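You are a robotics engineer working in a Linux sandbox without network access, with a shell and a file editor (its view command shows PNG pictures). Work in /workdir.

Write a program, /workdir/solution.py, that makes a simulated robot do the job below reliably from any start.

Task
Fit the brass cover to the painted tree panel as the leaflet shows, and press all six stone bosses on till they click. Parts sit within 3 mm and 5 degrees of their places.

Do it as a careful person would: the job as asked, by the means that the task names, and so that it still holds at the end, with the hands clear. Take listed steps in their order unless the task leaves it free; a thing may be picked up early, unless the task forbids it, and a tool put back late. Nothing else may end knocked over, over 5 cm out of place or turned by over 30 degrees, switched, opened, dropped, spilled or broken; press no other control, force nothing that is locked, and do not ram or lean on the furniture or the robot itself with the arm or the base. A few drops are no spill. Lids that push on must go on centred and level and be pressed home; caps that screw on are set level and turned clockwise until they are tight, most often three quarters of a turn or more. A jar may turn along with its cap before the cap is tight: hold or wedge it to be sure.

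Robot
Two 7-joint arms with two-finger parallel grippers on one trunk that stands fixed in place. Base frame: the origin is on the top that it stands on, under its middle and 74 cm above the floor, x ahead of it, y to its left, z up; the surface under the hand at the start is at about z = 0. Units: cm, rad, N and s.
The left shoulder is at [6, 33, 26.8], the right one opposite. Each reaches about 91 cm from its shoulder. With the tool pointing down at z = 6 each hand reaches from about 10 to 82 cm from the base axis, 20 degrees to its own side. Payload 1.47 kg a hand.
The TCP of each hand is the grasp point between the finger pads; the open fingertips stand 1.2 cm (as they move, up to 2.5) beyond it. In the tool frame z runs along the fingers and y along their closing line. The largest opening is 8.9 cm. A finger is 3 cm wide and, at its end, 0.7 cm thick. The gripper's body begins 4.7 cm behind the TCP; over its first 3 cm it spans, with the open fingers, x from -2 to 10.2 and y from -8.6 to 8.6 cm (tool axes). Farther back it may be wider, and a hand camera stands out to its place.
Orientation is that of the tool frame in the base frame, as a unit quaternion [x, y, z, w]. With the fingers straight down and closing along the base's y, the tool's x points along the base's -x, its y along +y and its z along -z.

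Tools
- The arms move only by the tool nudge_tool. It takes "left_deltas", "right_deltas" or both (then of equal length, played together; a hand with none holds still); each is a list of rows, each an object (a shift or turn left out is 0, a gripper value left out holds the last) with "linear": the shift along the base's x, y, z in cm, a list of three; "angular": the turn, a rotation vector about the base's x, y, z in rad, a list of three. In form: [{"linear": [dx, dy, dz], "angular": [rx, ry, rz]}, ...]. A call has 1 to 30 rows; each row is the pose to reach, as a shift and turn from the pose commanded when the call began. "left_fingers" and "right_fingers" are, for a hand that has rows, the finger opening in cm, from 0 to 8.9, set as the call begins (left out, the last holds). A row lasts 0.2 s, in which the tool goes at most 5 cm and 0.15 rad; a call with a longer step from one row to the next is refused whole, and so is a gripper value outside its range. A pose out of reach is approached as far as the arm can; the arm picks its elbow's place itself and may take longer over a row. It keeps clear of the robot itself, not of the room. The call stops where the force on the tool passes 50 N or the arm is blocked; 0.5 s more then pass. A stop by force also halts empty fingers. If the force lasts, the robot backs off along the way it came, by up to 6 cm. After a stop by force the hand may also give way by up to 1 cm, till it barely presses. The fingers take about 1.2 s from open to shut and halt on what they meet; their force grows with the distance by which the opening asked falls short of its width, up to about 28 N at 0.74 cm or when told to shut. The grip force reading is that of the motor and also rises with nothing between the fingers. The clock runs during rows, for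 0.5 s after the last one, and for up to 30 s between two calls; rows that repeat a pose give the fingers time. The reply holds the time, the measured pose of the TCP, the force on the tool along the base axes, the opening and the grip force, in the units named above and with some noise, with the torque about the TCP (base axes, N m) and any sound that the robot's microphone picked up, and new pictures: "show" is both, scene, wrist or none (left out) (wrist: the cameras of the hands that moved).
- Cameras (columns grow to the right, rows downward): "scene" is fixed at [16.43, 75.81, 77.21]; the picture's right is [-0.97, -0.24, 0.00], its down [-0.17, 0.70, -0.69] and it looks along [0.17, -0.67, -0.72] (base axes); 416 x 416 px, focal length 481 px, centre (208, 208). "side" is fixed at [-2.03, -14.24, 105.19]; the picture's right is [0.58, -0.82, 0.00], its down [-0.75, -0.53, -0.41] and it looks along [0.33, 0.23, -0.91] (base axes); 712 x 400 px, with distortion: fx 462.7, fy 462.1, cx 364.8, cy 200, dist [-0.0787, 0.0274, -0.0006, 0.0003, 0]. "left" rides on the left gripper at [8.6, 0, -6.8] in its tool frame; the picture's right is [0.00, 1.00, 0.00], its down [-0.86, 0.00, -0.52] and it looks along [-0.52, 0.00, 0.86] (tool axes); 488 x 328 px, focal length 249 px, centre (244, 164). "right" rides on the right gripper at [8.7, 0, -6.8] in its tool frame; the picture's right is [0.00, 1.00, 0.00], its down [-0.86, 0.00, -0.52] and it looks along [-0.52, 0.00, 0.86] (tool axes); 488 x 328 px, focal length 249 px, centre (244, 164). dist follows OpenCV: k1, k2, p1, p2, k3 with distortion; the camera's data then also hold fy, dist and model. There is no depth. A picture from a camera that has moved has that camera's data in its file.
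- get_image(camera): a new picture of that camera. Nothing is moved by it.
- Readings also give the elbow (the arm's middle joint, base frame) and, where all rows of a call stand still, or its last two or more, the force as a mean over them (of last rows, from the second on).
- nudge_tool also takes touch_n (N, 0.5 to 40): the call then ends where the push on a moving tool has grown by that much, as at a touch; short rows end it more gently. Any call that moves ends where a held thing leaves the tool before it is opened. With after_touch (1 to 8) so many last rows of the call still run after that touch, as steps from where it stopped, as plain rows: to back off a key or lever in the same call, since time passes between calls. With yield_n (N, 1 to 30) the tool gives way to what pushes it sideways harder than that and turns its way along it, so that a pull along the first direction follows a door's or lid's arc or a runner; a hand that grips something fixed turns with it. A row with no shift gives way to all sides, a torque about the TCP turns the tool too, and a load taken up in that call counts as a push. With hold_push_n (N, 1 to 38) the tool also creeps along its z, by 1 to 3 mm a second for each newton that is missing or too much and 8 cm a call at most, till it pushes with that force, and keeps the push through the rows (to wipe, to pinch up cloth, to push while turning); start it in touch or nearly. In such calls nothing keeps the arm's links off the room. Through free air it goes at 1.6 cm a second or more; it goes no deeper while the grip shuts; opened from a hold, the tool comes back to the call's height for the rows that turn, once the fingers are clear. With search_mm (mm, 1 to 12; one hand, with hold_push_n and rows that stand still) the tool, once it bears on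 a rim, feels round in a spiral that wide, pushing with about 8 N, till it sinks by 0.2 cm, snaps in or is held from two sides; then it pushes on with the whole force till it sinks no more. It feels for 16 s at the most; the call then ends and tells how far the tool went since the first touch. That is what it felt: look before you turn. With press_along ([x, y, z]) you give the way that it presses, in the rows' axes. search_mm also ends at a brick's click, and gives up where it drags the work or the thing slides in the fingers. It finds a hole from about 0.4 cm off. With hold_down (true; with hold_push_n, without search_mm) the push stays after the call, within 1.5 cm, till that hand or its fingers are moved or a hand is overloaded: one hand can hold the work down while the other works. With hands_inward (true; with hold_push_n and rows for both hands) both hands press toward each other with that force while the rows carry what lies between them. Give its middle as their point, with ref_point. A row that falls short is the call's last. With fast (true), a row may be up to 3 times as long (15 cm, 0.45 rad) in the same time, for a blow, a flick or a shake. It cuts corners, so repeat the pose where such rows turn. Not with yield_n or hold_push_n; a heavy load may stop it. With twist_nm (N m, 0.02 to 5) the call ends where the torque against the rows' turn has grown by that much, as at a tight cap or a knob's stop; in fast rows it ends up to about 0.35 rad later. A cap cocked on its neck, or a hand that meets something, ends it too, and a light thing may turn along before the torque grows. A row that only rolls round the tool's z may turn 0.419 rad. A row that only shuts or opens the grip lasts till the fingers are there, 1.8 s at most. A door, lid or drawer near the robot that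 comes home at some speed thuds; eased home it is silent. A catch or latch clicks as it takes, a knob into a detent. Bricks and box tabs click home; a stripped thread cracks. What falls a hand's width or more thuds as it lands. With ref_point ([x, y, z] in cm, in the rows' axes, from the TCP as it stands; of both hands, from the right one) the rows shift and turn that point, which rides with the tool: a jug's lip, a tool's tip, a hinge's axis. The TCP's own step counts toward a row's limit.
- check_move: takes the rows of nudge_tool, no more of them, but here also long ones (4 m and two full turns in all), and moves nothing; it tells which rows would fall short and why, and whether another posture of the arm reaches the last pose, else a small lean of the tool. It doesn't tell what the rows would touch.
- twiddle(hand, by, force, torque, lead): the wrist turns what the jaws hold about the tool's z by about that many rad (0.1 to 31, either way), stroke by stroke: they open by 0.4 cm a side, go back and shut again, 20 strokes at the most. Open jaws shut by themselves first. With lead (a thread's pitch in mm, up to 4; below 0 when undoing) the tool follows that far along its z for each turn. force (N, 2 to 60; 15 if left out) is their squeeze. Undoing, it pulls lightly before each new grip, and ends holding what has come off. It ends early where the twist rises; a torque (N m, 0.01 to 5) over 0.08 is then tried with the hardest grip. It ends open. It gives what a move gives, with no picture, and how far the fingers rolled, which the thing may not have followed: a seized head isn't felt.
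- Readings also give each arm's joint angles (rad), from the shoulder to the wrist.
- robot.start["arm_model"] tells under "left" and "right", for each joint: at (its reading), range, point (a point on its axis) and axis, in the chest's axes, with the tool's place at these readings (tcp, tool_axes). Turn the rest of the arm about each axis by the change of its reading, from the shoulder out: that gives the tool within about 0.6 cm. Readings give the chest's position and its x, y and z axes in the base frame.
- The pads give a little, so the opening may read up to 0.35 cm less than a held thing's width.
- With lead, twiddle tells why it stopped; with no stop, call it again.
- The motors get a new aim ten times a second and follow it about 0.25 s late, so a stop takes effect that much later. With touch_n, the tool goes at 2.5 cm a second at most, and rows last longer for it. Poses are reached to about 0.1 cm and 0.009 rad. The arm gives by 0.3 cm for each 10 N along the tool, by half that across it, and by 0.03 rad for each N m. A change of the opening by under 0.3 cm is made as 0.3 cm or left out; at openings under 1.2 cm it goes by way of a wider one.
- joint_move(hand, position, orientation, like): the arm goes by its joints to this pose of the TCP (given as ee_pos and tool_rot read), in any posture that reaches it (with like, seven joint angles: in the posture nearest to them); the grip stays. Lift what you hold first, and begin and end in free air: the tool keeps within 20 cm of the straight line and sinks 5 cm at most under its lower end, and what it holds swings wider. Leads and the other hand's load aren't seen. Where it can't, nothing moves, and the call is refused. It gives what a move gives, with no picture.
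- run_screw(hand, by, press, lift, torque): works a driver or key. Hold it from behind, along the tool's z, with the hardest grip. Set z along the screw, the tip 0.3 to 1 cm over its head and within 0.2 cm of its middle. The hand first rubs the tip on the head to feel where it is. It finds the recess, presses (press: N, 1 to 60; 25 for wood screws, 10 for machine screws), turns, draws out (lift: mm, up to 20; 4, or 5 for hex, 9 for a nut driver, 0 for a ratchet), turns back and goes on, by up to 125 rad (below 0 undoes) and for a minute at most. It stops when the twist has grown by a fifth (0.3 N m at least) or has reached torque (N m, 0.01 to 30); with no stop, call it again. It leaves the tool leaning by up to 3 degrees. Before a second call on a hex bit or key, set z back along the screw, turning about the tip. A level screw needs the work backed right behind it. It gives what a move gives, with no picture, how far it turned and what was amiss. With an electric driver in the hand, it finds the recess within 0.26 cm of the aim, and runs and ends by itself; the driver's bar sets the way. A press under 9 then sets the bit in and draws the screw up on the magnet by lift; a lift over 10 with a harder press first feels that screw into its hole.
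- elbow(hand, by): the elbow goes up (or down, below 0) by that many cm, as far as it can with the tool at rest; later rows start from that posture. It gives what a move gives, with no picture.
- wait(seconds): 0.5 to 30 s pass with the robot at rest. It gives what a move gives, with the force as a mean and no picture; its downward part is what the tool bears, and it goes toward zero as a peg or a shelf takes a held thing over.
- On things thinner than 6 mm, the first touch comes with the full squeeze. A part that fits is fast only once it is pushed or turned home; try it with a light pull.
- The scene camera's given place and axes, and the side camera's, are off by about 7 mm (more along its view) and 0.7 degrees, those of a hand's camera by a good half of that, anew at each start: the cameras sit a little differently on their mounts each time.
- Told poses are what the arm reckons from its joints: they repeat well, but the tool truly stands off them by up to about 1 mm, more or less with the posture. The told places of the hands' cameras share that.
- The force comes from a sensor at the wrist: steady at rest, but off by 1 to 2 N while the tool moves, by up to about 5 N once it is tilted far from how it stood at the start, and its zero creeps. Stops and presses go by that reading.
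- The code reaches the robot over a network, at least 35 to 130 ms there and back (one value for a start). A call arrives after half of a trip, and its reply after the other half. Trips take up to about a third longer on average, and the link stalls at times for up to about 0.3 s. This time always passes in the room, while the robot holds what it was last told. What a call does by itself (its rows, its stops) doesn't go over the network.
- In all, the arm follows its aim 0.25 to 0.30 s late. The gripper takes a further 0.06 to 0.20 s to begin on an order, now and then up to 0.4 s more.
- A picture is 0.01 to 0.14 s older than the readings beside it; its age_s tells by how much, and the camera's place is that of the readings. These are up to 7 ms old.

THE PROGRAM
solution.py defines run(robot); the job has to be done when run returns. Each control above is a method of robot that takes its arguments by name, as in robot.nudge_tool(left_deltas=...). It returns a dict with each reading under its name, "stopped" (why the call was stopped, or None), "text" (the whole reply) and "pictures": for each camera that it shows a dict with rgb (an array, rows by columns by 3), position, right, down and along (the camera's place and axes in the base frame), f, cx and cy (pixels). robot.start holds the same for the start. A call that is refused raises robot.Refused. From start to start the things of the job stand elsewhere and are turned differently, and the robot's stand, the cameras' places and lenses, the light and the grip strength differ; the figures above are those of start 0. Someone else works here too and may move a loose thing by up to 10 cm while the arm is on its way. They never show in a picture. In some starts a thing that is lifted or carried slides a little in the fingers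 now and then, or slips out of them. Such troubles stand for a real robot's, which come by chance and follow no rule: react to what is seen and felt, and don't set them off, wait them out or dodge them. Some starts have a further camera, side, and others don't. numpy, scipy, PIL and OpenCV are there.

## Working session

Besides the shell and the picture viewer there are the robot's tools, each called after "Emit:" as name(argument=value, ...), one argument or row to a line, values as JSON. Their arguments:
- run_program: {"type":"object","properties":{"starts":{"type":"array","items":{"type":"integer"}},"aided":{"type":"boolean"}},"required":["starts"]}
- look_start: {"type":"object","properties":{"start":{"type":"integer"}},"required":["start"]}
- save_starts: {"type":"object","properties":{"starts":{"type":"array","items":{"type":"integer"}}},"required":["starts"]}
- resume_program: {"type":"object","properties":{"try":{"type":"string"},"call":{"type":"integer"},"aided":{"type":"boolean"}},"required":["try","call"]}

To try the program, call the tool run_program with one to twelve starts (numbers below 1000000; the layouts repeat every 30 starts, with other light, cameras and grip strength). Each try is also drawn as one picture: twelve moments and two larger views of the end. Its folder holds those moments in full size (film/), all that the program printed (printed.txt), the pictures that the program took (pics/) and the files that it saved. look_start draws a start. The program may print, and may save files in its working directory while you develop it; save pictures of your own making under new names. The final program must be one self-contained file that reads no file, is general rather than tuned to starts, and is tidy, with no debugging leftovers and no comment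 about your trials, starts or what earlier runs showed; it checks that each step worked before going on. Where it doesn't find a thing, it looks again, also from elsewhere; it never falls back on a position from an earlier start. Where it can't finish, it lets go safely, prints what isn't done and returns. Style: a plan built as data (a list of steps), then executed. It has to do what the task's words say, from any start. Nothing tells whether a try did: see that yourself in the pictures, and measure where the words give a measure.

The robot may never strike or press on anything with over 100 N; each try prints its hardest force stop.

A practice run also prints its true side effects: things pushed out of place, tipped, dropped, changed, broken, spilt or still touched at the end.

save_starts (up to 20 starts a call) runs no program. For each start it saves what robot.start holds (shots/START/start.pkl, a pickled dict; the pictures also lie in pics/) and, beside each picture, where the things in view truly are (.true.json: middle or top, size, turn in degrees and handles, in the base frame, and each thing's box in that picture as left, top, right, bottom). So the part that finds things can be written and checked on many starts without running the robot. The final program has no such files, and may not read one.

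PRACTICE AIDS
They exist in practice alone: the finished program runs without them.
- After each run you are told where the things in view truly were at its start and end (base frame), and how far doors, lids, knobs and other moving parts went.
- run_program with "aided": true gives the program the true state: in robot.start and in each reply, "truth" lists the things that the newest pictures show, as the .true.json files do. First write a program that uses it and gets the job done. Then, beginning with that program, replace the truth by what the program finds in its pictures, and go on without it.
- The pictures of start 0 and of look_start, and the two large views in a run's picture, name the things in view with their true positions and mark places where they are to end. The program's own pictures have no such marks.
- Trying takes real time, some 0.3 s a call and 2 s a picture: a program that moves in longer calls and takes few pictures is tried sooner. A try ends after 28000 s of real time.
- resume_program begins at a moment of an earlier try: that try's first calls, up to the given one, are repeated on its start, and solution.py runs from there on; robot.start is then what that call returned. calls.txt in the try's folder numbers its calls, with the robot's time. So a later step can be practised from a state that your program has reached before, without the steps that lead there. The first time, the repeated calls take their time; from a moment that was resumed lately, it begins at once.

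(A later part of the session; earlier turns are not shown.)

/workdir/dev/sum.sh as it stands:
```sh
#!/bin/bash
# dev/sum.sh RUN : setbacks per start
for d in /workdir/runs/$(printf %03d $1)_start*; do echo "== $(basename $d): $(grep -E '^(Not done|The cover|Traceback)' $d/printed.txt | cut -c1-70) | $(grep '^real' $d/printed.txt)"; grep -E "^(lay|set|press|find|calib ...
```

```bash
cd /workdir && dev/sum.sh 15 && wc -l src/*.py
```

```text
== 015_start0: Not done: set the bottom right red stone boss; press the bottom right  | real 2305 s, cpu 308 s
      1 lay the bottom short strip: the short brass strip does not go down on its pins
      1 set the top right red stone boss: the fingers did not close on the red stone boss
      1 set the bottom right red stone boss: the right hand finds no clear way
      1 set the bottom right red stone boss: the right hand was stopped on its way: stopped (right hand): the force on the tool passed its limit at 129 N (the
      1 set the bottom right red stone boss: the right hand was stopped on its way: stopped (right hand): the force on the tool passed its limit at 50 N (the 
      1 set the bottom right red stone boss: the right hand was stopped on its way: stopped (right hand): the force on the tool passed its limit at 72 N (the 
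      1 set the bottom right red stone boss: the right hand was stopped on its way: stopped (right hand): the force on the tool passed its limit at 140 N (the
      1 set the bottom right red stone boss: the right hand was stopped on its way: stopped (right hand): the force on the tool passed its limit at 61 N (the 
      1 set the bottom right red stone boss: the right hand was stopped on its way: stopped (right hand): the force on the tool passed its limit at 66 N (the 
      1 set the bottom right red stone boss: the right hand was stopped on its way: stopped (right hand): the force on the tool passed its limit at 62 N (the 
== 015_start1: The cover is fitted. | real 2101 s, cpu 161 s
== 015_start11: The cover is fitted. | real 1875 s, cpu 138 s
== 015_start12: Not done: set the bottom right red stone boss; press the bottom right  | real 2601 s, cpu 302 s
      1 set the bottom right red stone boss: joint_move was refused: it found no way there; nothing moved
      1 set the bottom right red stone boss: the right hand was stopped on its way: stopped (right hand): the force on the tool passed its limit at 65 N (the 
      1 set the bottom right red stone boss: the right hand finds no clear way
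      5 set the bottom right red stone boss: joint_move was refused: it found no way there; nothing moved
== 015_start14:  | 
      1 set the bottom right red stone boss: the right hand was stopped on its way: stopped (right hand): the force on the tool passed its limit at 78 N (the 
== 015_start15: The cover is fitted. | real 1882 s, cpu 135 s
== 015_start2: The cover is fitted. | real 1862 s, cpu 139 s
== 015_start20:  | 
== 015_start22:  | 
      1 lay the left long strip: the long brass strip slipped out of the fingers
      1 lay the top short strip: the short brass strip slipped out of the fingers
      1 lay the top short strip: the fingers did not close on the short brass strip
== 015_start25: The cover is fitted. | real 2026 s, cpu 136 s
      1 lay the arch: the brass arch does not go down on its pins
== 015_start27: The cover is fitted. | real 1910 s, cpu 182 s
== 015_start29: Not done: set the bottom right red stone boss; press the bottom right  | real 3576 s, cpu 434 s
      1 set the bottom right red stone boss: the right hand was stopped on its way: stopped (right hand): the force on the tool passed its limit at 60 N (the 
      1 set the bottom right red stone boss: the right hand was stopped on its way: stopped (right hand): the force on the tool passed its limit at 50 N (the 
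      6 set the bottom right red stone boss: no red stone boss lies where it can be grasped
  241 src/00_geometry.py
  339 src/10_vision.py
  322 src/20_room.py
  220 src/30_hand.py
  160 src/40_grasp.py
  340 src/50_work.py
   48 src/60_plan.py
 1670 total
```

```bash
cd /workdir && cat src/00_geometry.py src/20_room.py
```

```text
"""Fit the brass cover to the painted tree panel and press the six stone bosses on.

Each hand calibrates its camera on the panel's edges. Parts are found by laying their
outlines over the hand cameras' pictures. A part that lies tipped or awkwardly is first
set down flat on the board. Lengths are in cm, forces in N, poses are 4 x 4 matrices.
"""
import contextlib
import functools
import itertools
from dataclasses import dataclass
from typing import Callable

import cv2
import numpy as np
from scipy.ndimage import map_coordinates
from scipy.optimize import least_squares, linprog
from scipy.spatial.transform import Rotation


# ---------------------------------------------------------------- poses and shapes

X, Y, Z = np.eye(3)


def pose(rotation=np.eye(3), position=(0, 0, 0)):
    matrix = np.eye(4)
    matrix[:3, :3], matrix[:3, 3] = rotation, position
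    return matrix


def shift(x=0.0, y=0.0, z=0.0):
    return pose(position=(x, y, z))


def turn(axis, degrees):
    return pose(Rotation.from_rotvec(unit(axis) * np.radians(degrees)).as_matrix())


def twist(vector):
    """The small motion given by three shifts and a rotation vector."""
    return pose(Rotation.from_rotvec(vector[3:]).as_matrix(), vector[:3])


def placed(matrix, position):
    return pose(matrix[:3, :3], position)


def inverse(matrix):
    return np.linalg.inv(matrix)


def apply(matrix, points):
    """Points moved by one pose, or by each of a stack of poses."""
    return np.asarray(points) @ np.swapaxes(matrix[..., :3, :3], -1, -2) + matrix[..., None, :3, 3]


def unit(vector):
    return np.asarray(vector, float) / np.linalg.norm(vector)


def wrap(angle):
    return (angle + np.pi) % (2 * np.pi) - np.pi


def angle_between(a, b):
    return np.degrees(np.arccos(np.clip(unit(a) @ unit(b), -1, 1)))


def tilt_of(matrix):
    return angle_between(matrix[:3, 2], Z)


def distance(a, b):
    return np.linalg.norm(a[:3, 3] - b[:3, 3])


def rotation_between(a, b):
    """The rotation vector, in base axes, that turns pose a into pose b."""
    return Rotation.from_matrix(b[:3, :3] @ a[:3, :3].T).as_rotvec()


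def righted(matrix):
    """The pose turned upright about its own origin, by the shortest way."""
    axis = np.cross(matrix[:3, 2], Z)
    axis = axis if np.linalg.norm(axis) > 1e-6 else matrix[:3, 1]
    return placed(turn(axis, tilt_of(matrix)) @ matrix, matrix[:3, 3])


def heading_of(matrix):
    return np.degrees(np.arctan2(matrix[1, 0], matrix[0, 0]))


def levelled(matrix):
    """The level pose with the same origin and heading."""
    return placed(turn(Z, heading_of(matrix)), matrix[:3, 3])


def first(option):
    return option[0]


def ramp(values, low, high):
    return np.clip((values - low) / (high - low), 0, 1)


def box(xs, ys, zs):
    return np.array(list(itertools.product(xs, ys, zs)), float)


def ring(radius, z, x=0.0, y=0.0, count=24):
    angles = np.linspace(0, 2 * np.pi, count, endpoint=False)
    return np.column_stack([x + radius * np.cos(angles), y + radius * np.sin(angles), np.full(count, z)])


def drum(radius, zs, x=0.0, y=0.0):
    return np.vstack([ring(radius, z, x, y) for z in zs])


def lattice(xs, ys, zs, pitch):
    """Points that fill a box."""
    return box(*(np.linspace(a, b, int(np.ceil(abs(b - a) / pitch)) + 1) for a, b in (xs, ys, zs)))


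# ---------------------------------------------------------------- the kit

BOARD_TOP, BLUE_TOP, PANEL_TOP, PIN_TOP = 1.2, 3.5, 3.6, 5.7
BOARD_HALF, PANEL_HALF = (15.0, 40.0), (10.1, 8.1)
CORNER_PINS = [(8.9, 6.9), (8.9, -6.9), (-8.9, 6.9), (-8.9, -6.9)]
ARCH_PINS = [(1.8, 3.6), (1.8, -3.6)]
PAINTED_AREAS = [box(xs, (-half, half), (PANEL_TOP,)) for xs, half in (((-8, -4.5), 5.7), ((-4.5, 3.5), 2.8))]
PLATE = 1.2
COLLAR = 1.3
LEAFLET_HALF_WIDTH, LEAFLET_DEPTH, LEAFLET_HEIGHT = 21.0, 19.3, 26.5


@dataclass(eq=False)
class Kind:
    """A kind of part: convex brass pieces about its origin, with z up as it is fitted."""
    name: str
    form: str
    pieces: list
    half_length: float
    area: float
    stone: np.ndarray = None
    colour: str = None

    def __post_init__(self):
        self.solids = self.pieces + ([] if self.stone is None else [self.stone])
        self.vertices = self.points = np.vstack(self.solids)
        if self.form == "strip":
            self.points = np.vstack([lattice(*zip(piece.min(0), piece.max(0)), 0.6) for piece in self.pieces])
        self.underside = -self.vertices[:, 2].min()
        self.balance_point = 1.9 * X * (self.form == "arch")


def strip(name, half, laps):
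    across = (-1.2, 1.2)
    body = box((2.4 - half, half - 2.4), across, (-PLATE / 2, PLATE / 2))
    return Kind(name, "strip", [body, box((-half, half), across, laps)], half, 4.8 * half)


def arch():
    faces = (-PLATE / 2, PLATE / 2)
    angles = np.radians(np.linspace(-76, 76, 10))
    band = [np.array([(r * np.cos(a), r * np.sin(a), z) for a in ends for r in (2.87, 4.38) for z in faces])
            for ends in zip(angles, angles[1:])]
    return Kind("brass arch", "arch", band + [drum(1.1, faces, y=y) for _, y in ARCH_PINS], 4.7, 21)


def boss(colour, radius):
    collar = np.vstack([drum(radius, (-COLLAR / 2, COLLAR / 2 - 0.12)), ring(radius - 0.12, COLLAR / 2)])
    dome = np.vstack([ring(0.7 * radius * np.cos(a), COLLAR / 2 + 0.6 * np.sin(a))
                      for a in np.radians([0, 25, 50, 75])])
    return Kind(colour + " stone boss", "boss", [collar], radius, np.pi * radius ** 2, dome, colour)


LONG_STRIP = strip("long brass strip", 10.1, (-PLATE / 2, 0))
SHORT_STRIP = strip("short brass strip", 8.1, (0, PLATE / 2))
ARCH = arch()
RED_BOSS, GREEN_BOSS = boss("red", 1.15), boss("green", 0.95)
KINDS = [LONG_STRIP, SHORT_STRIP, ARCH, RED_BOSS, GREEN_BOSS]
PEARL_ANGLES = np.radians(np.linspace(-67, 67, 9))
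PEARLS = [drum(0.3, (PLATE / 2, PLATE / 2 + 0.2), 3.6 * np.cos(a), 3.6 * np.sin(a)) for a in PEARL_ANGLES]
BORE = ring(0.31, -COLLAR / 2)


@dataclass(eq=False)
class Part:
    """A part at a pose. misfit is the share of it that pictures contradict, gain the area they bear out."""
    kind: Kind
    pose: np.ndarray
    misfit: float = 0.0
    gain: float = 0.0

    def solids(self):
        return [apply(self.pose, solid) for solid in self.kind.solids]


def solids_of(parts):
    return [solid for part in parts for solid in part.solids()]


# ---------------------------------------------------------------- the gripper

DOWN = pose(np.diag([-1.0, 1.0, -1.0]))
WIDE_OPEN = 8.9
LET_GO = 0.8
CAMERA_PLACE = (8.65, 0, -6.8)


def fingertip(opening):
    """How far the fingertips stand beyond the TCP."""
    return np.interp(opening, [0, 1.5, 2.2, 3, 4, 6, 8.9], [2.45, 2.55, 2.54, 2.49, 2.42, 2.12, 1.22])


def finger_shape(opening):
    """The extents of one fingertip and its finger, and the corners of its knuckle's outer edge."""
    tip, half = fingertip(opening), opening / 2
    bend = [np.interp(opening, [0, 2.4, 4.2, 8.9], values) for values in ([5.2, 6.4, 7.1, 8.7], [-4, -4.4, -4.7, -6.7])]
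    extents = [((-1.5, 1.5), (half, half + 0.7), (tip - 1.1, tip)),
               ((-1.5, 1.5), (half, half + 1.3), (tip - 4.3, tip - 1.1))]
    return extents, np.array([(0, half + 1.6, tip - 4), (0, *bend), (0, 5.2, -10)])


def finger_solids(opening):
    """Both fingers with their knuckles, generously drawn, in the tool frame."""
    (tip, finger), edge = finger_shape(opening)
    outline = np.vstack([edge[:2] + 0.4 * Z, (0, opening / 2, edge[0, 2]), (0, 0.5, -4.7), edge[1] - 2 * Z])
    solids = [box(*tip), box(*finger), np.vstack([outline + 1.8 * X, outline - 1.8 * X])]
    return solids + [solid * (1, -1, 1) for solid in solids]


@functools.lru_cache
def gripper_points(opening):
    """Points on the fingers, the gripper's body and the camera, in the tool frame."""
    (tip, finger), edge = finger_shape(opening)
    knuckle = np.linspace(edge[:-1], edge[1:], 6).reshape(-1, 3)
    side = np.vstack([lattice(*tip, 0.55), lattice(*finger, 1.1), knuckle + 0.8 * X, knuckle - 0.8 * X])
    body = [lattice((-2.6, 3.7), (-5.2, 5.2), (-9, -4.6), 2.2), lattice((3.7, 11), (-3, 3), (-10, -4.7), 2.7),
            lattice((-5.8, -2.6), (-1.8, 1.8), (-12.2, -8), 2.2)]
    return np.vstack([side, side * (1, -1, 1)] + body + [ring(4.8, z, count=12) for z in (-12, -16, -20)])


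# ---------------------------------------------------------------- the room

CELL = 0.25
GRID_ORIGIN, GRID_SHAPE = np.array([-10.0, -85.0]), (640, 370)
GRID = np.dstack([np.dstack(np.indices(GRID_SHAPE)[::-1]) * CELL + GRID_ORIGIN, np.zeros(GRID_SHAPE)])
SHOULDERS = {"left": (6.0, 33.0), "right": (6.0, -33.0)}
TABLE = ((-45.0, 37.0), (-62.0, 56.0))


def cells_of(points):
    return (np.asarray(points)[..., :2] - GRID_ORIGIN) / CELL


def footprint(solids):
    canvas = np.zeros(GRID_SHAPE, np.uint8)
    for solid in solids:
        fill(canvas, cells_of(solid))
    return canvas > 0


def grown(image, radius):
    return cv2.dilate(image.astype(np.float32), disc(int(round(radius / CELL))))


def look_up(image, points):
    cells = np.round(cells_of(points)).astype(int)
    return image[np.clip(cells[..., 1], 0, GRID_SHAPE[0] - 1), np.clip(cells[..., 0], 0, GRID_SHAPE[1] - 1)]


def on_grid(view, image, level):
    """What a map of a view shows over each cell, at a level; 0 where the view is too oblique."""
    to_pixels = view.homography(np.r_[GRID_ORIGIN, level], CELL * X, CELL * Y)
    values = cv2.warpPerspective(image.astype(np.float32), to_pixels, GRID_SHAPE[::-1],
                                 flags=cv2.INTER_LINEAR | cv2.WARP_INVERSE_MAP)
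    steep = footprint([ring(1.3 * (view.camera[2, 3] - level), level, *view.camera[:2, 3])])
    return values * steep


def tent(leaflet):
    """The leaflet as a solid; its pose is at the middle of its front foot."""
    across = (-LEAFLET_HALF_WIDTH, LEAFLET_HALF_WIDTH)
    return apply(leaflet, np.vstack([box((0, LEAFLET_DEPTH), across, (0,)),
                                     box((LEAFLET_DEPTH / 2,), across, (LEAFLET_HEIGHT,))]))


def spot_leaflet(views, near, span, pitch):
    """The pose of the leaflet, within span of a pose, at whose edges the white paper best ends, or None."""
    def edges(inset):
        half = LEAFLET_HALF_WIDTH - inset
        ups = np.linspace(0.01, 0.35, 8)[:, None] * (LEAFLET_DEPTH / 2, 0, LEAFLET_HEIGHT)
        return np.vstack([np.linspace(-half * Y, half * Y, 29) + inset * X, ups - half * Y, ups + half * Y])

    options = np.array([near @ shift(*spot) for spot in lattice(*span, (0, 0), pitch)])
    scores = np.zeros(len(options))
    for view in views:
        paper = np.where(view.behind_fingers(), 0, view.paper)
        inner, outer = (view.project(apply(options, edges(inset))) for inset in (pitch + 0.2, -pitch - 0.2))
        step = view.sample(paper, inner) - view.sample(paper, outer)
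        scores += (step * (view.inside(inner) & view.inside(outer))).sum(1)
    return options[scores >= 0.93 * scores.max()].mean(0) if scores.max() > 15 else None


class Room:
    """What stands where, as heights over a grid of the table."""

    def __init__(self, panel, leaflet):
        self.board, self.panel, self.leaflet = panel, panel, leaflet
        self.places = []
        self.loose = np.zeros(GRID_SHAPE, np.float32)
        self.outlines = np.zeros(GRID_SHAPE, np.float32)
        x, y = PANEL_HALF
        self.slab = apply(panel, box((-x, x), (-y, y), (BOARD_TOP, PANEL_TOP)))
        self.cleats = [apply(panel, box((a * (x - 2.8), a * (x + 1.0)), (b * (y - 2.8), b * (y + 1.0)), (1.2, 1.9)))
                       for a in (1, -1) for b in (1, -1)]
        self.bases = [drum(r, zs, *at) for at in SHOULDERS.values() for r, zs in ((6.5, (0, 1.5)), (5.5, (0, 33)))]
        self.post = drum(6.5, (0, 60))
        local = apply(inverse(panel), GRID)
        self.on_board = (np.abs(local[..., :2]) < BOARD_HALF).all(-1)
        self.on_panel = footprint([self.slab])
        self.on_table = np.all([(local[..., k] > low) & (local[..., k] < high)
                                for k, (low, high) in enumerate(TABLE)], 0)
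        self.ground = np.where(self.on_panel, PANEL_TOP, BOARD_TOP * self.on_board)
        front = apply(inverse(leaflet), GRID)
        slope = LEAFLET_HEIGHT * (1 - np.abs(2 * front[..., 0] / LEAFLET_DEPTH - 1))
        self.tall = np.where(np.abs(front[..., 1]) < LEAFLET_HALF_WIDTH + 0.3, np.maximum(slope, 0), 0)
        self.tall[(local[..., 0] > TABLE[0][1]) | (local[..., 1] < TABLE[1][0] - 8)] = 200
        self.for_links = grown(np.maximum(self.tall, self.ground + 60 * footprint([self.post])), 6)
        for at, height in (((0, 0), 60), *((at, 33) for at in SHOULDERS.values())):
            self.tall[footprint([ring(8, 0, *at)])] = height
        self.update()

    @property
    def pins(self):
        return [apply(self.panel, drum(0.25, (PANEL_TOP, PIN_TOP), *pin)) for pin in CORNER_PINS + ARCH_PINS]

    @property
    def fitted(self):
        """The parts that are in their places."""
        return [Part(kind, self.panel @ place) for kind, place in self.places]

    @property
    def painted(self):
        return [apply(self.panel, area) for area in PAINTED_AREAS]

    def update(self):
        """Rebuild the height maps, from a tight one to one with much room to spare."""
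        heights = np.maximum(self.ground, grown(self.tall, 0.25))
        for solid in self.cleats + self.pins + solids_of(self.fitted):
            heights = np.maximum(heights, footprint([solid]) * solid[:, 2].max())
        self.support = np.where(heights < 7, heights, self.ground)
        heights = np.maximum(heights, self.loose)
        self.heights = [grown(heights, margin) for margin in (0, 0.25, 0.5, 0.75, 1.5)]

    def spare(self, points):
        """For each set of points, over how many of the height maps it stays: 0 is a collision."""
        return sum((points[..., 2] - look_up(heights, points)).min(-1) > 0.1 for heights in self.heights)

    def clutter(self, view):
        """The pixels of a view in which no loose part can be made out."""
        bosses = solids_of(part for part in self.fitted if part.kind.colour)
        tall = view.cover(bosses + self.bases + [self.post, tent(self.leaflet)], 2)
        brassy = view.cover(self.pins + self.cleats + solids_of(self.fitted), 2) & (view.near_stone < 0.7)
        sides = view.cover([self.slab], 2) & ~view.cover([self.slab[1::2]])
        return view.behind_fingers() | tall | brassy | sides

    def evidence(self, views, position):
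        """Views of a loose part, without what may hide it or be taken for it."""
        ignored = [self.clutter(view) for view in views]
        if not look_up(grown(self.on_panel, 0.5), position):
            ignored = [mask | view.cover([self.slab]) for view, mask in zip(views, ignored)]
        for view, mask in zip(views, ignored):
            eye = apply(inverse(self.board), view.camera[None, :3, 3])[0]
            for axis, sense in itertools.product((0, 1), (1, -1)):
                edge = BOARD_HALF[axis]
                spans = [(-half, half) for half in BOARD_HALF]
                if sense * eye[axis] < edge and not look_up(self.on_board, position):
                    spans[axis] = (sense * (edge - 1.0), sense * edge)
                    mask |= view.cover([apply(self.board, box(*spans, (BOARD_TOP,)))]) & (view.part < 0.5)
        return Evidence(views, ignored)

    def settled(self, kind, matrix, nudge=(0, 0)):
        """The pose, near the given one, in which a part rests on what is under it."""
        for _ in range(3):
            points = apply(matrix, kind.points)
            weight = apply(matrix, [kind.balance_point])[0] + (*nudge, 0)
            levers = np.column_stack([np.ones(len(points)), points[:, :2] - weight[:2]])
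            gaps = points[:, 2] - look_up(self.support, points)
            rise, *slope = linprog([1, 0, 0], -levers, gaps, bounds=[(None, None), (-0.4, 0.4), (-0.4, 0.4)]).x
            matrix = shift(*weight + rise * Z) @ twist(np.array([0, 0, 0, slope[1], -slope[0], 0])) \
                @ shift(*-weight) @ matrix
        return matrix

    def resting(self, evidence, kind, attitude):
        """The part that fits the views best while it rests in about that attitude."""
        attitude = placed(attitude, [*attitude[:2, 3], 0])
        low = apply(attitude, kind.vertices)[:, 2].min()
        flat = shift(z=look_up(self.support, apply(attitude, [kind.balance_point])[0]) - low) @ attitude
        flat = evidence.slid(kind, flat, (0.5, 0.2, 0.08))
        points = apply(flat.pose, kind.points)
        if kind.form == "boss" or np.ptp(look_up(self.support, points)) < 0.1:
            return flat
        sunk = (points[:, 2] < look_up(self.support, points) - 0.1).mean() > 0.08
        options = [] if sunk else [flat]
        for nudge in ((0.5, 0.5), (-0.5, 0.5), (0.5, -0.5), (-0.5, -0.5)):
            rest = self.settled(kind, flat.pose, nudge)
            if all(np.abs(rest - option.pose)[2].max() > 0.05 for option in options):
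                rest = self.settled(kind, evidence.slid(kind, rest).pose, nudge)
                options.append(evidence.slid(kind, rest, (0.08,)))
        return max(options, key=gain_of)

    def recognise(self, kinds, rough, views):
        """The kind and the full pose of the loose part near a level pose, whichever way up it lies."""
        evidence = self.evidence(views, rough[:3, 3])
        if kinds[0].form == "boss":
            free = max((evidence.tipped_boss(kind, rough) for kind in kinds), key=gain_of)
            rest = max((self.resting(evidence, kind, placed(rough, free.pose[:3, 3])) for kind in kinds), key=gain_of)
        else:
            rolls = (0, 180, 90, -90) if kinds[0].form == "strip" else (0,)
            rest = max((self.resting(evidence, kind, rough @ turn(X, roll)) for kind in kinds for roll in rolls),
                       key=gain_of)
            free = evidence.fit(rest.kind, rest.pose, (1, 1, 1, 0.5, 0.5, 0.5), (0.4, 0.15, 0.08))
        best = rest if rest.gain > 0.93 * free.gain else free
        if best.kind is ARCH and not evidence.pearls_show(best.pose):
            best.pose = best.pose @ turn(X, 180)
        return best

    def carve(self, views, without=None):
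        """Enter the loose things on which the views agree, where at least two of them see."""
        levels = np.arange(0.5, 5.6, 0.6)
        sums, counts = np.zeros((2, len(levels)) + GRID_SHAPE, np.float32)
        for view in views:
            seen = view.part if without is None else view.part * ~view.cover(without.solids(), 3)
            clear = ~self.clutter(view)
            beside_panel = clear & ~view.cover([self.slab])
            for k, level in enumerate(levels):
                valid = on_grid(view, clear if level > PANEL_TOP else beside_panel, level) > 0.99
                sums[k] += on_grid(view, seen, level) * valid
                counts[k] += valid
        levels = levels[:, None, None]
        counted = (counts >= 2) & self.on_table & (levels > self.ground) & (levels < self.ground + 2)
        shares = sums * counted / np.maximum(counts, 1)
        heights = ((shares > 0.66) * (levels + 0.7)).max(0)
        heights *= cv2.morphologyEx((heights > 0).astype(np.uint8), cv2.MORPH_OPEN, np.ones((2, 2)))
        self.loose = np.where(counted.any(0), heights, self.loose)
        self.outlines = np.where(counted.any(0), ramp(shares.max(0), 0.4, 0.9), self.outlines)
        if without is not None:
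            self.forget(without)
        self.update()

    def forget(self, part):
        kept = grown(footprint(part.solids()), 0.4) == 0
        self.loose, self.outlines = self.loose * kept, self.outlines * kept

    def find_loose(self):
        """Level poses of the things on the map that have the plan view of a part, big ones first."""
        left, found = self.outlines.astype(np.float32), []
        for kinds, most in (([LONG_STRIP, SHORT_STRIP], 5), ([ARCH], 1), ([GREEN_BOSS], 8)):
            for _ in range(most):
                part = min((best_match(kind, left) for kind in kinds), key=lambda match: match.misfit)
                if part.misfit > 0.5:
                    break
                part.pose[2, 3] = look_up(self.support, part.pose[:3, 3]) + PLATE / 2
                found.append(part)
                left = left * (grown(footprint(part.solids()), 1.0) == 0)
        return found


def best_match(kind, outlines):
    """The level part of a kind whose plan view best matches a map."""
    best = Part(kind, np.eye(4), 1.0)
    if not outlines.any():
        return best
    half = int((kind.half_length + 2.5) / CELL)
    rows, columns = np.nonzero(outlines)
    area = np.pad(outlines[rows.min():rows.max() + 1, columns.min():columns.max() + 1], half)
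    core = np.diag([1, 0.45, 1, 1]) if kind.form == "strip" else np.eye(4)
    for yaw in range(0, {"strip": 180, "arch": 360, "boss": 1}[kind.form], 3 if kind.form == "strip" else 6):
        inner, whole = np.zeros((2, 2 * half + 1, 2 * half + 1), np.uint8)
        for solid in kind.solids:
            fill(inner, apply(turn(Z, yaw) @ core, solid)[:, :2] / CELL + half, 1)
            fill(whole, apply(turn(Z, yaw), solid)[:, :2] / CELL + half, 1)
        rim = grown(whole, 1.75) - grown(whole, 0.75)
        template = (inner / inner.sum() - 1.5 * rim / rim.sum()).astype(np.float32)
        _, score, _, at = cv2.minMaxLoc(cv2.matchTemplate(area, template, cv2.TM_CCORR))
        if 1 - score < best.misfit:
            position = (np.array(at) + (columns.min(), rows.min())) * CELL + GRID_ORIGIN
            best = Part(kind, shift(*position) @ turn(Z, yaw), 1 - score)
    return best


# ---------------------------------------------------------------- the arms

def spin(axis, angles):
    """Rotation matrices about one axis for an array of angles."""
    cross = np.cross(np.eye(3), unit(axis))
    return np.eye(3) + np.sin(angles)[:, None, None] * cross + (1 - np.cos(angles))[:, None, None] * (cross @ cross)


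class Arm:
    """An arm's kinematics, worked out for stacks of postures or poses."""
    JOINT_STIFFNESS = 100 * np.array([1250, 1250, 850, 850, 850, 650, 650])
    TOOL_GIVE = np.array([0.015, 0.015, 0.03])

    def __init__(self, start, side):
        model = start["arm_model"][side]
        chest, axes = np.array(start["chest position"]), np.array(start["chest axes"])
        self.at, self.limits = np.array(model["at"]), np.array(model["range"])
        self.points, self.axes = np.array(model["point"]) @ axes + chest, np.array(model["axis"]) @ axes
        tool_axes = Rotation.from_matrix((np.array(model["tool_axes"]) @ axes).T).as_matrix()
        self.tool = pose(tool_axes, np.array(model["tcp"]) @ axes + chest)

    def forward(self, postures):
        """The tool's poses, and the joints' places and axes."""
        motion = np.tile(np.eye(4), (len(postures), 1, 1))
        points, axes = [], []
        for joint, (point, axis) in enumerate(zip(self.points, self.axes)):
            points.append(motion[:, :3, :3] @ point + motion[:, :3, 3])
            axes.append(motion[:, :3, :3] @ axis)
            motion[:, :3, :3] = motion[:, :3, :3] @ spin(axis, postures[:, joint] - self.at[joint])
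            motion[:, :3, 3] = points[-1] - motion[:, :3, :3] @ point
        return motion @ self.tool, np.stack(points, 1), np.stack(axes, 1)

    def solve(self, tools, seeds=None):
        """Postures with the elbow up for the tool's poses, and whether each is reached."""
        if seeds is None:
            wrist = tools[:, :3, 3] - 22 * tools[:, :3, 2] - self.points[0]
            bearing, level = np.arctan2(wrist[:, 1], wrist[:, 0]), tools @ DOWN
            yaw = np.arctan2(level[:, 1, 0] - level[:, 0, 1], level[:, 0, 0] + level[:, 1, 1])
            sense = np.sign(self.axes[0, 2])
            seeds = np.tile([0, 0, 0, 2.1, 0, 1.1, 0], (len(tools), 1))
            seeds[:, 0], seeds[:, 6] = sense * bearing, -sense * wrap(yaw - bearing - np.pi)
        postures = seeds.copy()
        for step in range(30):
            reached, points, axes = self.forward(postures)
            turns = Rotation.from_matrix(tools[:, :3, :3] @ reached[:, :3, :3].transpose(0, 2, 1)).as_rotvec()
            miss = np.hstack([tools[:, :3, 3] - reached[:, :3, 3], 25 * turns])
            slopes = np.concatenate([np.cross(axes, reached[:, None, :3, 3] - points), 25 * axes], 2)
            relax = -postures * [0, 0, 0.3, 0, 0.15, 0, 0] * (step < 22)
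            rest = miss - np.einsum("nj,njk->nk", relax, slopes)
            damped = slopes.transpose(0, 2, 1) @ slopes + 2 * np.eye(6)
            change = relax + (slopes @ np.linalg.solve(damped, rest[..., None]))[..., 0]
            change /= np.maximum(1, np.abs(change).max(1, keepdims=True) / 0.4)
            postures = np.clip(postures + change, self.limits[:, 0] + 0.12, self.limits[:, 1] - 0.12)
        return postures, (np.linalg.norm(miss, axis=1) < 0.1) & (postures[:, 3] > 0.45)

    def give(self, posture, force):
        """The shift and the turn by which the upright tool and the joints yield to a force on the tool."""
        (tool,), (points,), (axes,) = self.forward(posture[None])
        slopes = np.hstack([np.cross(axes, tool[:3, 3] - points), axes])
        return (slopes[:, :3] @ force / self.JOINT_STIFFNESS) @ slopes + np.r_[self.TOOL_GIVE * force, 0, 0, 0]

    def links(self, postures):
        """Points along the arm: five on its foot and shoulder, then on by the elbow to the fingers and the camera."""
        tools, points, axes = self.forward(postures)
        shoulder = points[:, 0]
        trunk = [shoulder * (1, 1, share) for share in (0.2, 0.45, 0.7)] + [shoulder + 6.5 * axes[:, 1] * side for side in (1, -1)]
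        chain = [shoulder, points[:, 3], points[:, 5], points[:, 6] - 9 * tools[:, :3, 2]]
        between = [a + (b - a) * share for a, b in zip(chain, chain[1:]) for share in (0, 0.33, 0.66)]
        hand = apply(tools, [(0, 0, -24), (0, 0, -17), (0, 0, -10), (6, 0, -8), (0, 0, -4)])
        return np.concatenate([np.stack(trunk + between, 1), hand], 1)
```

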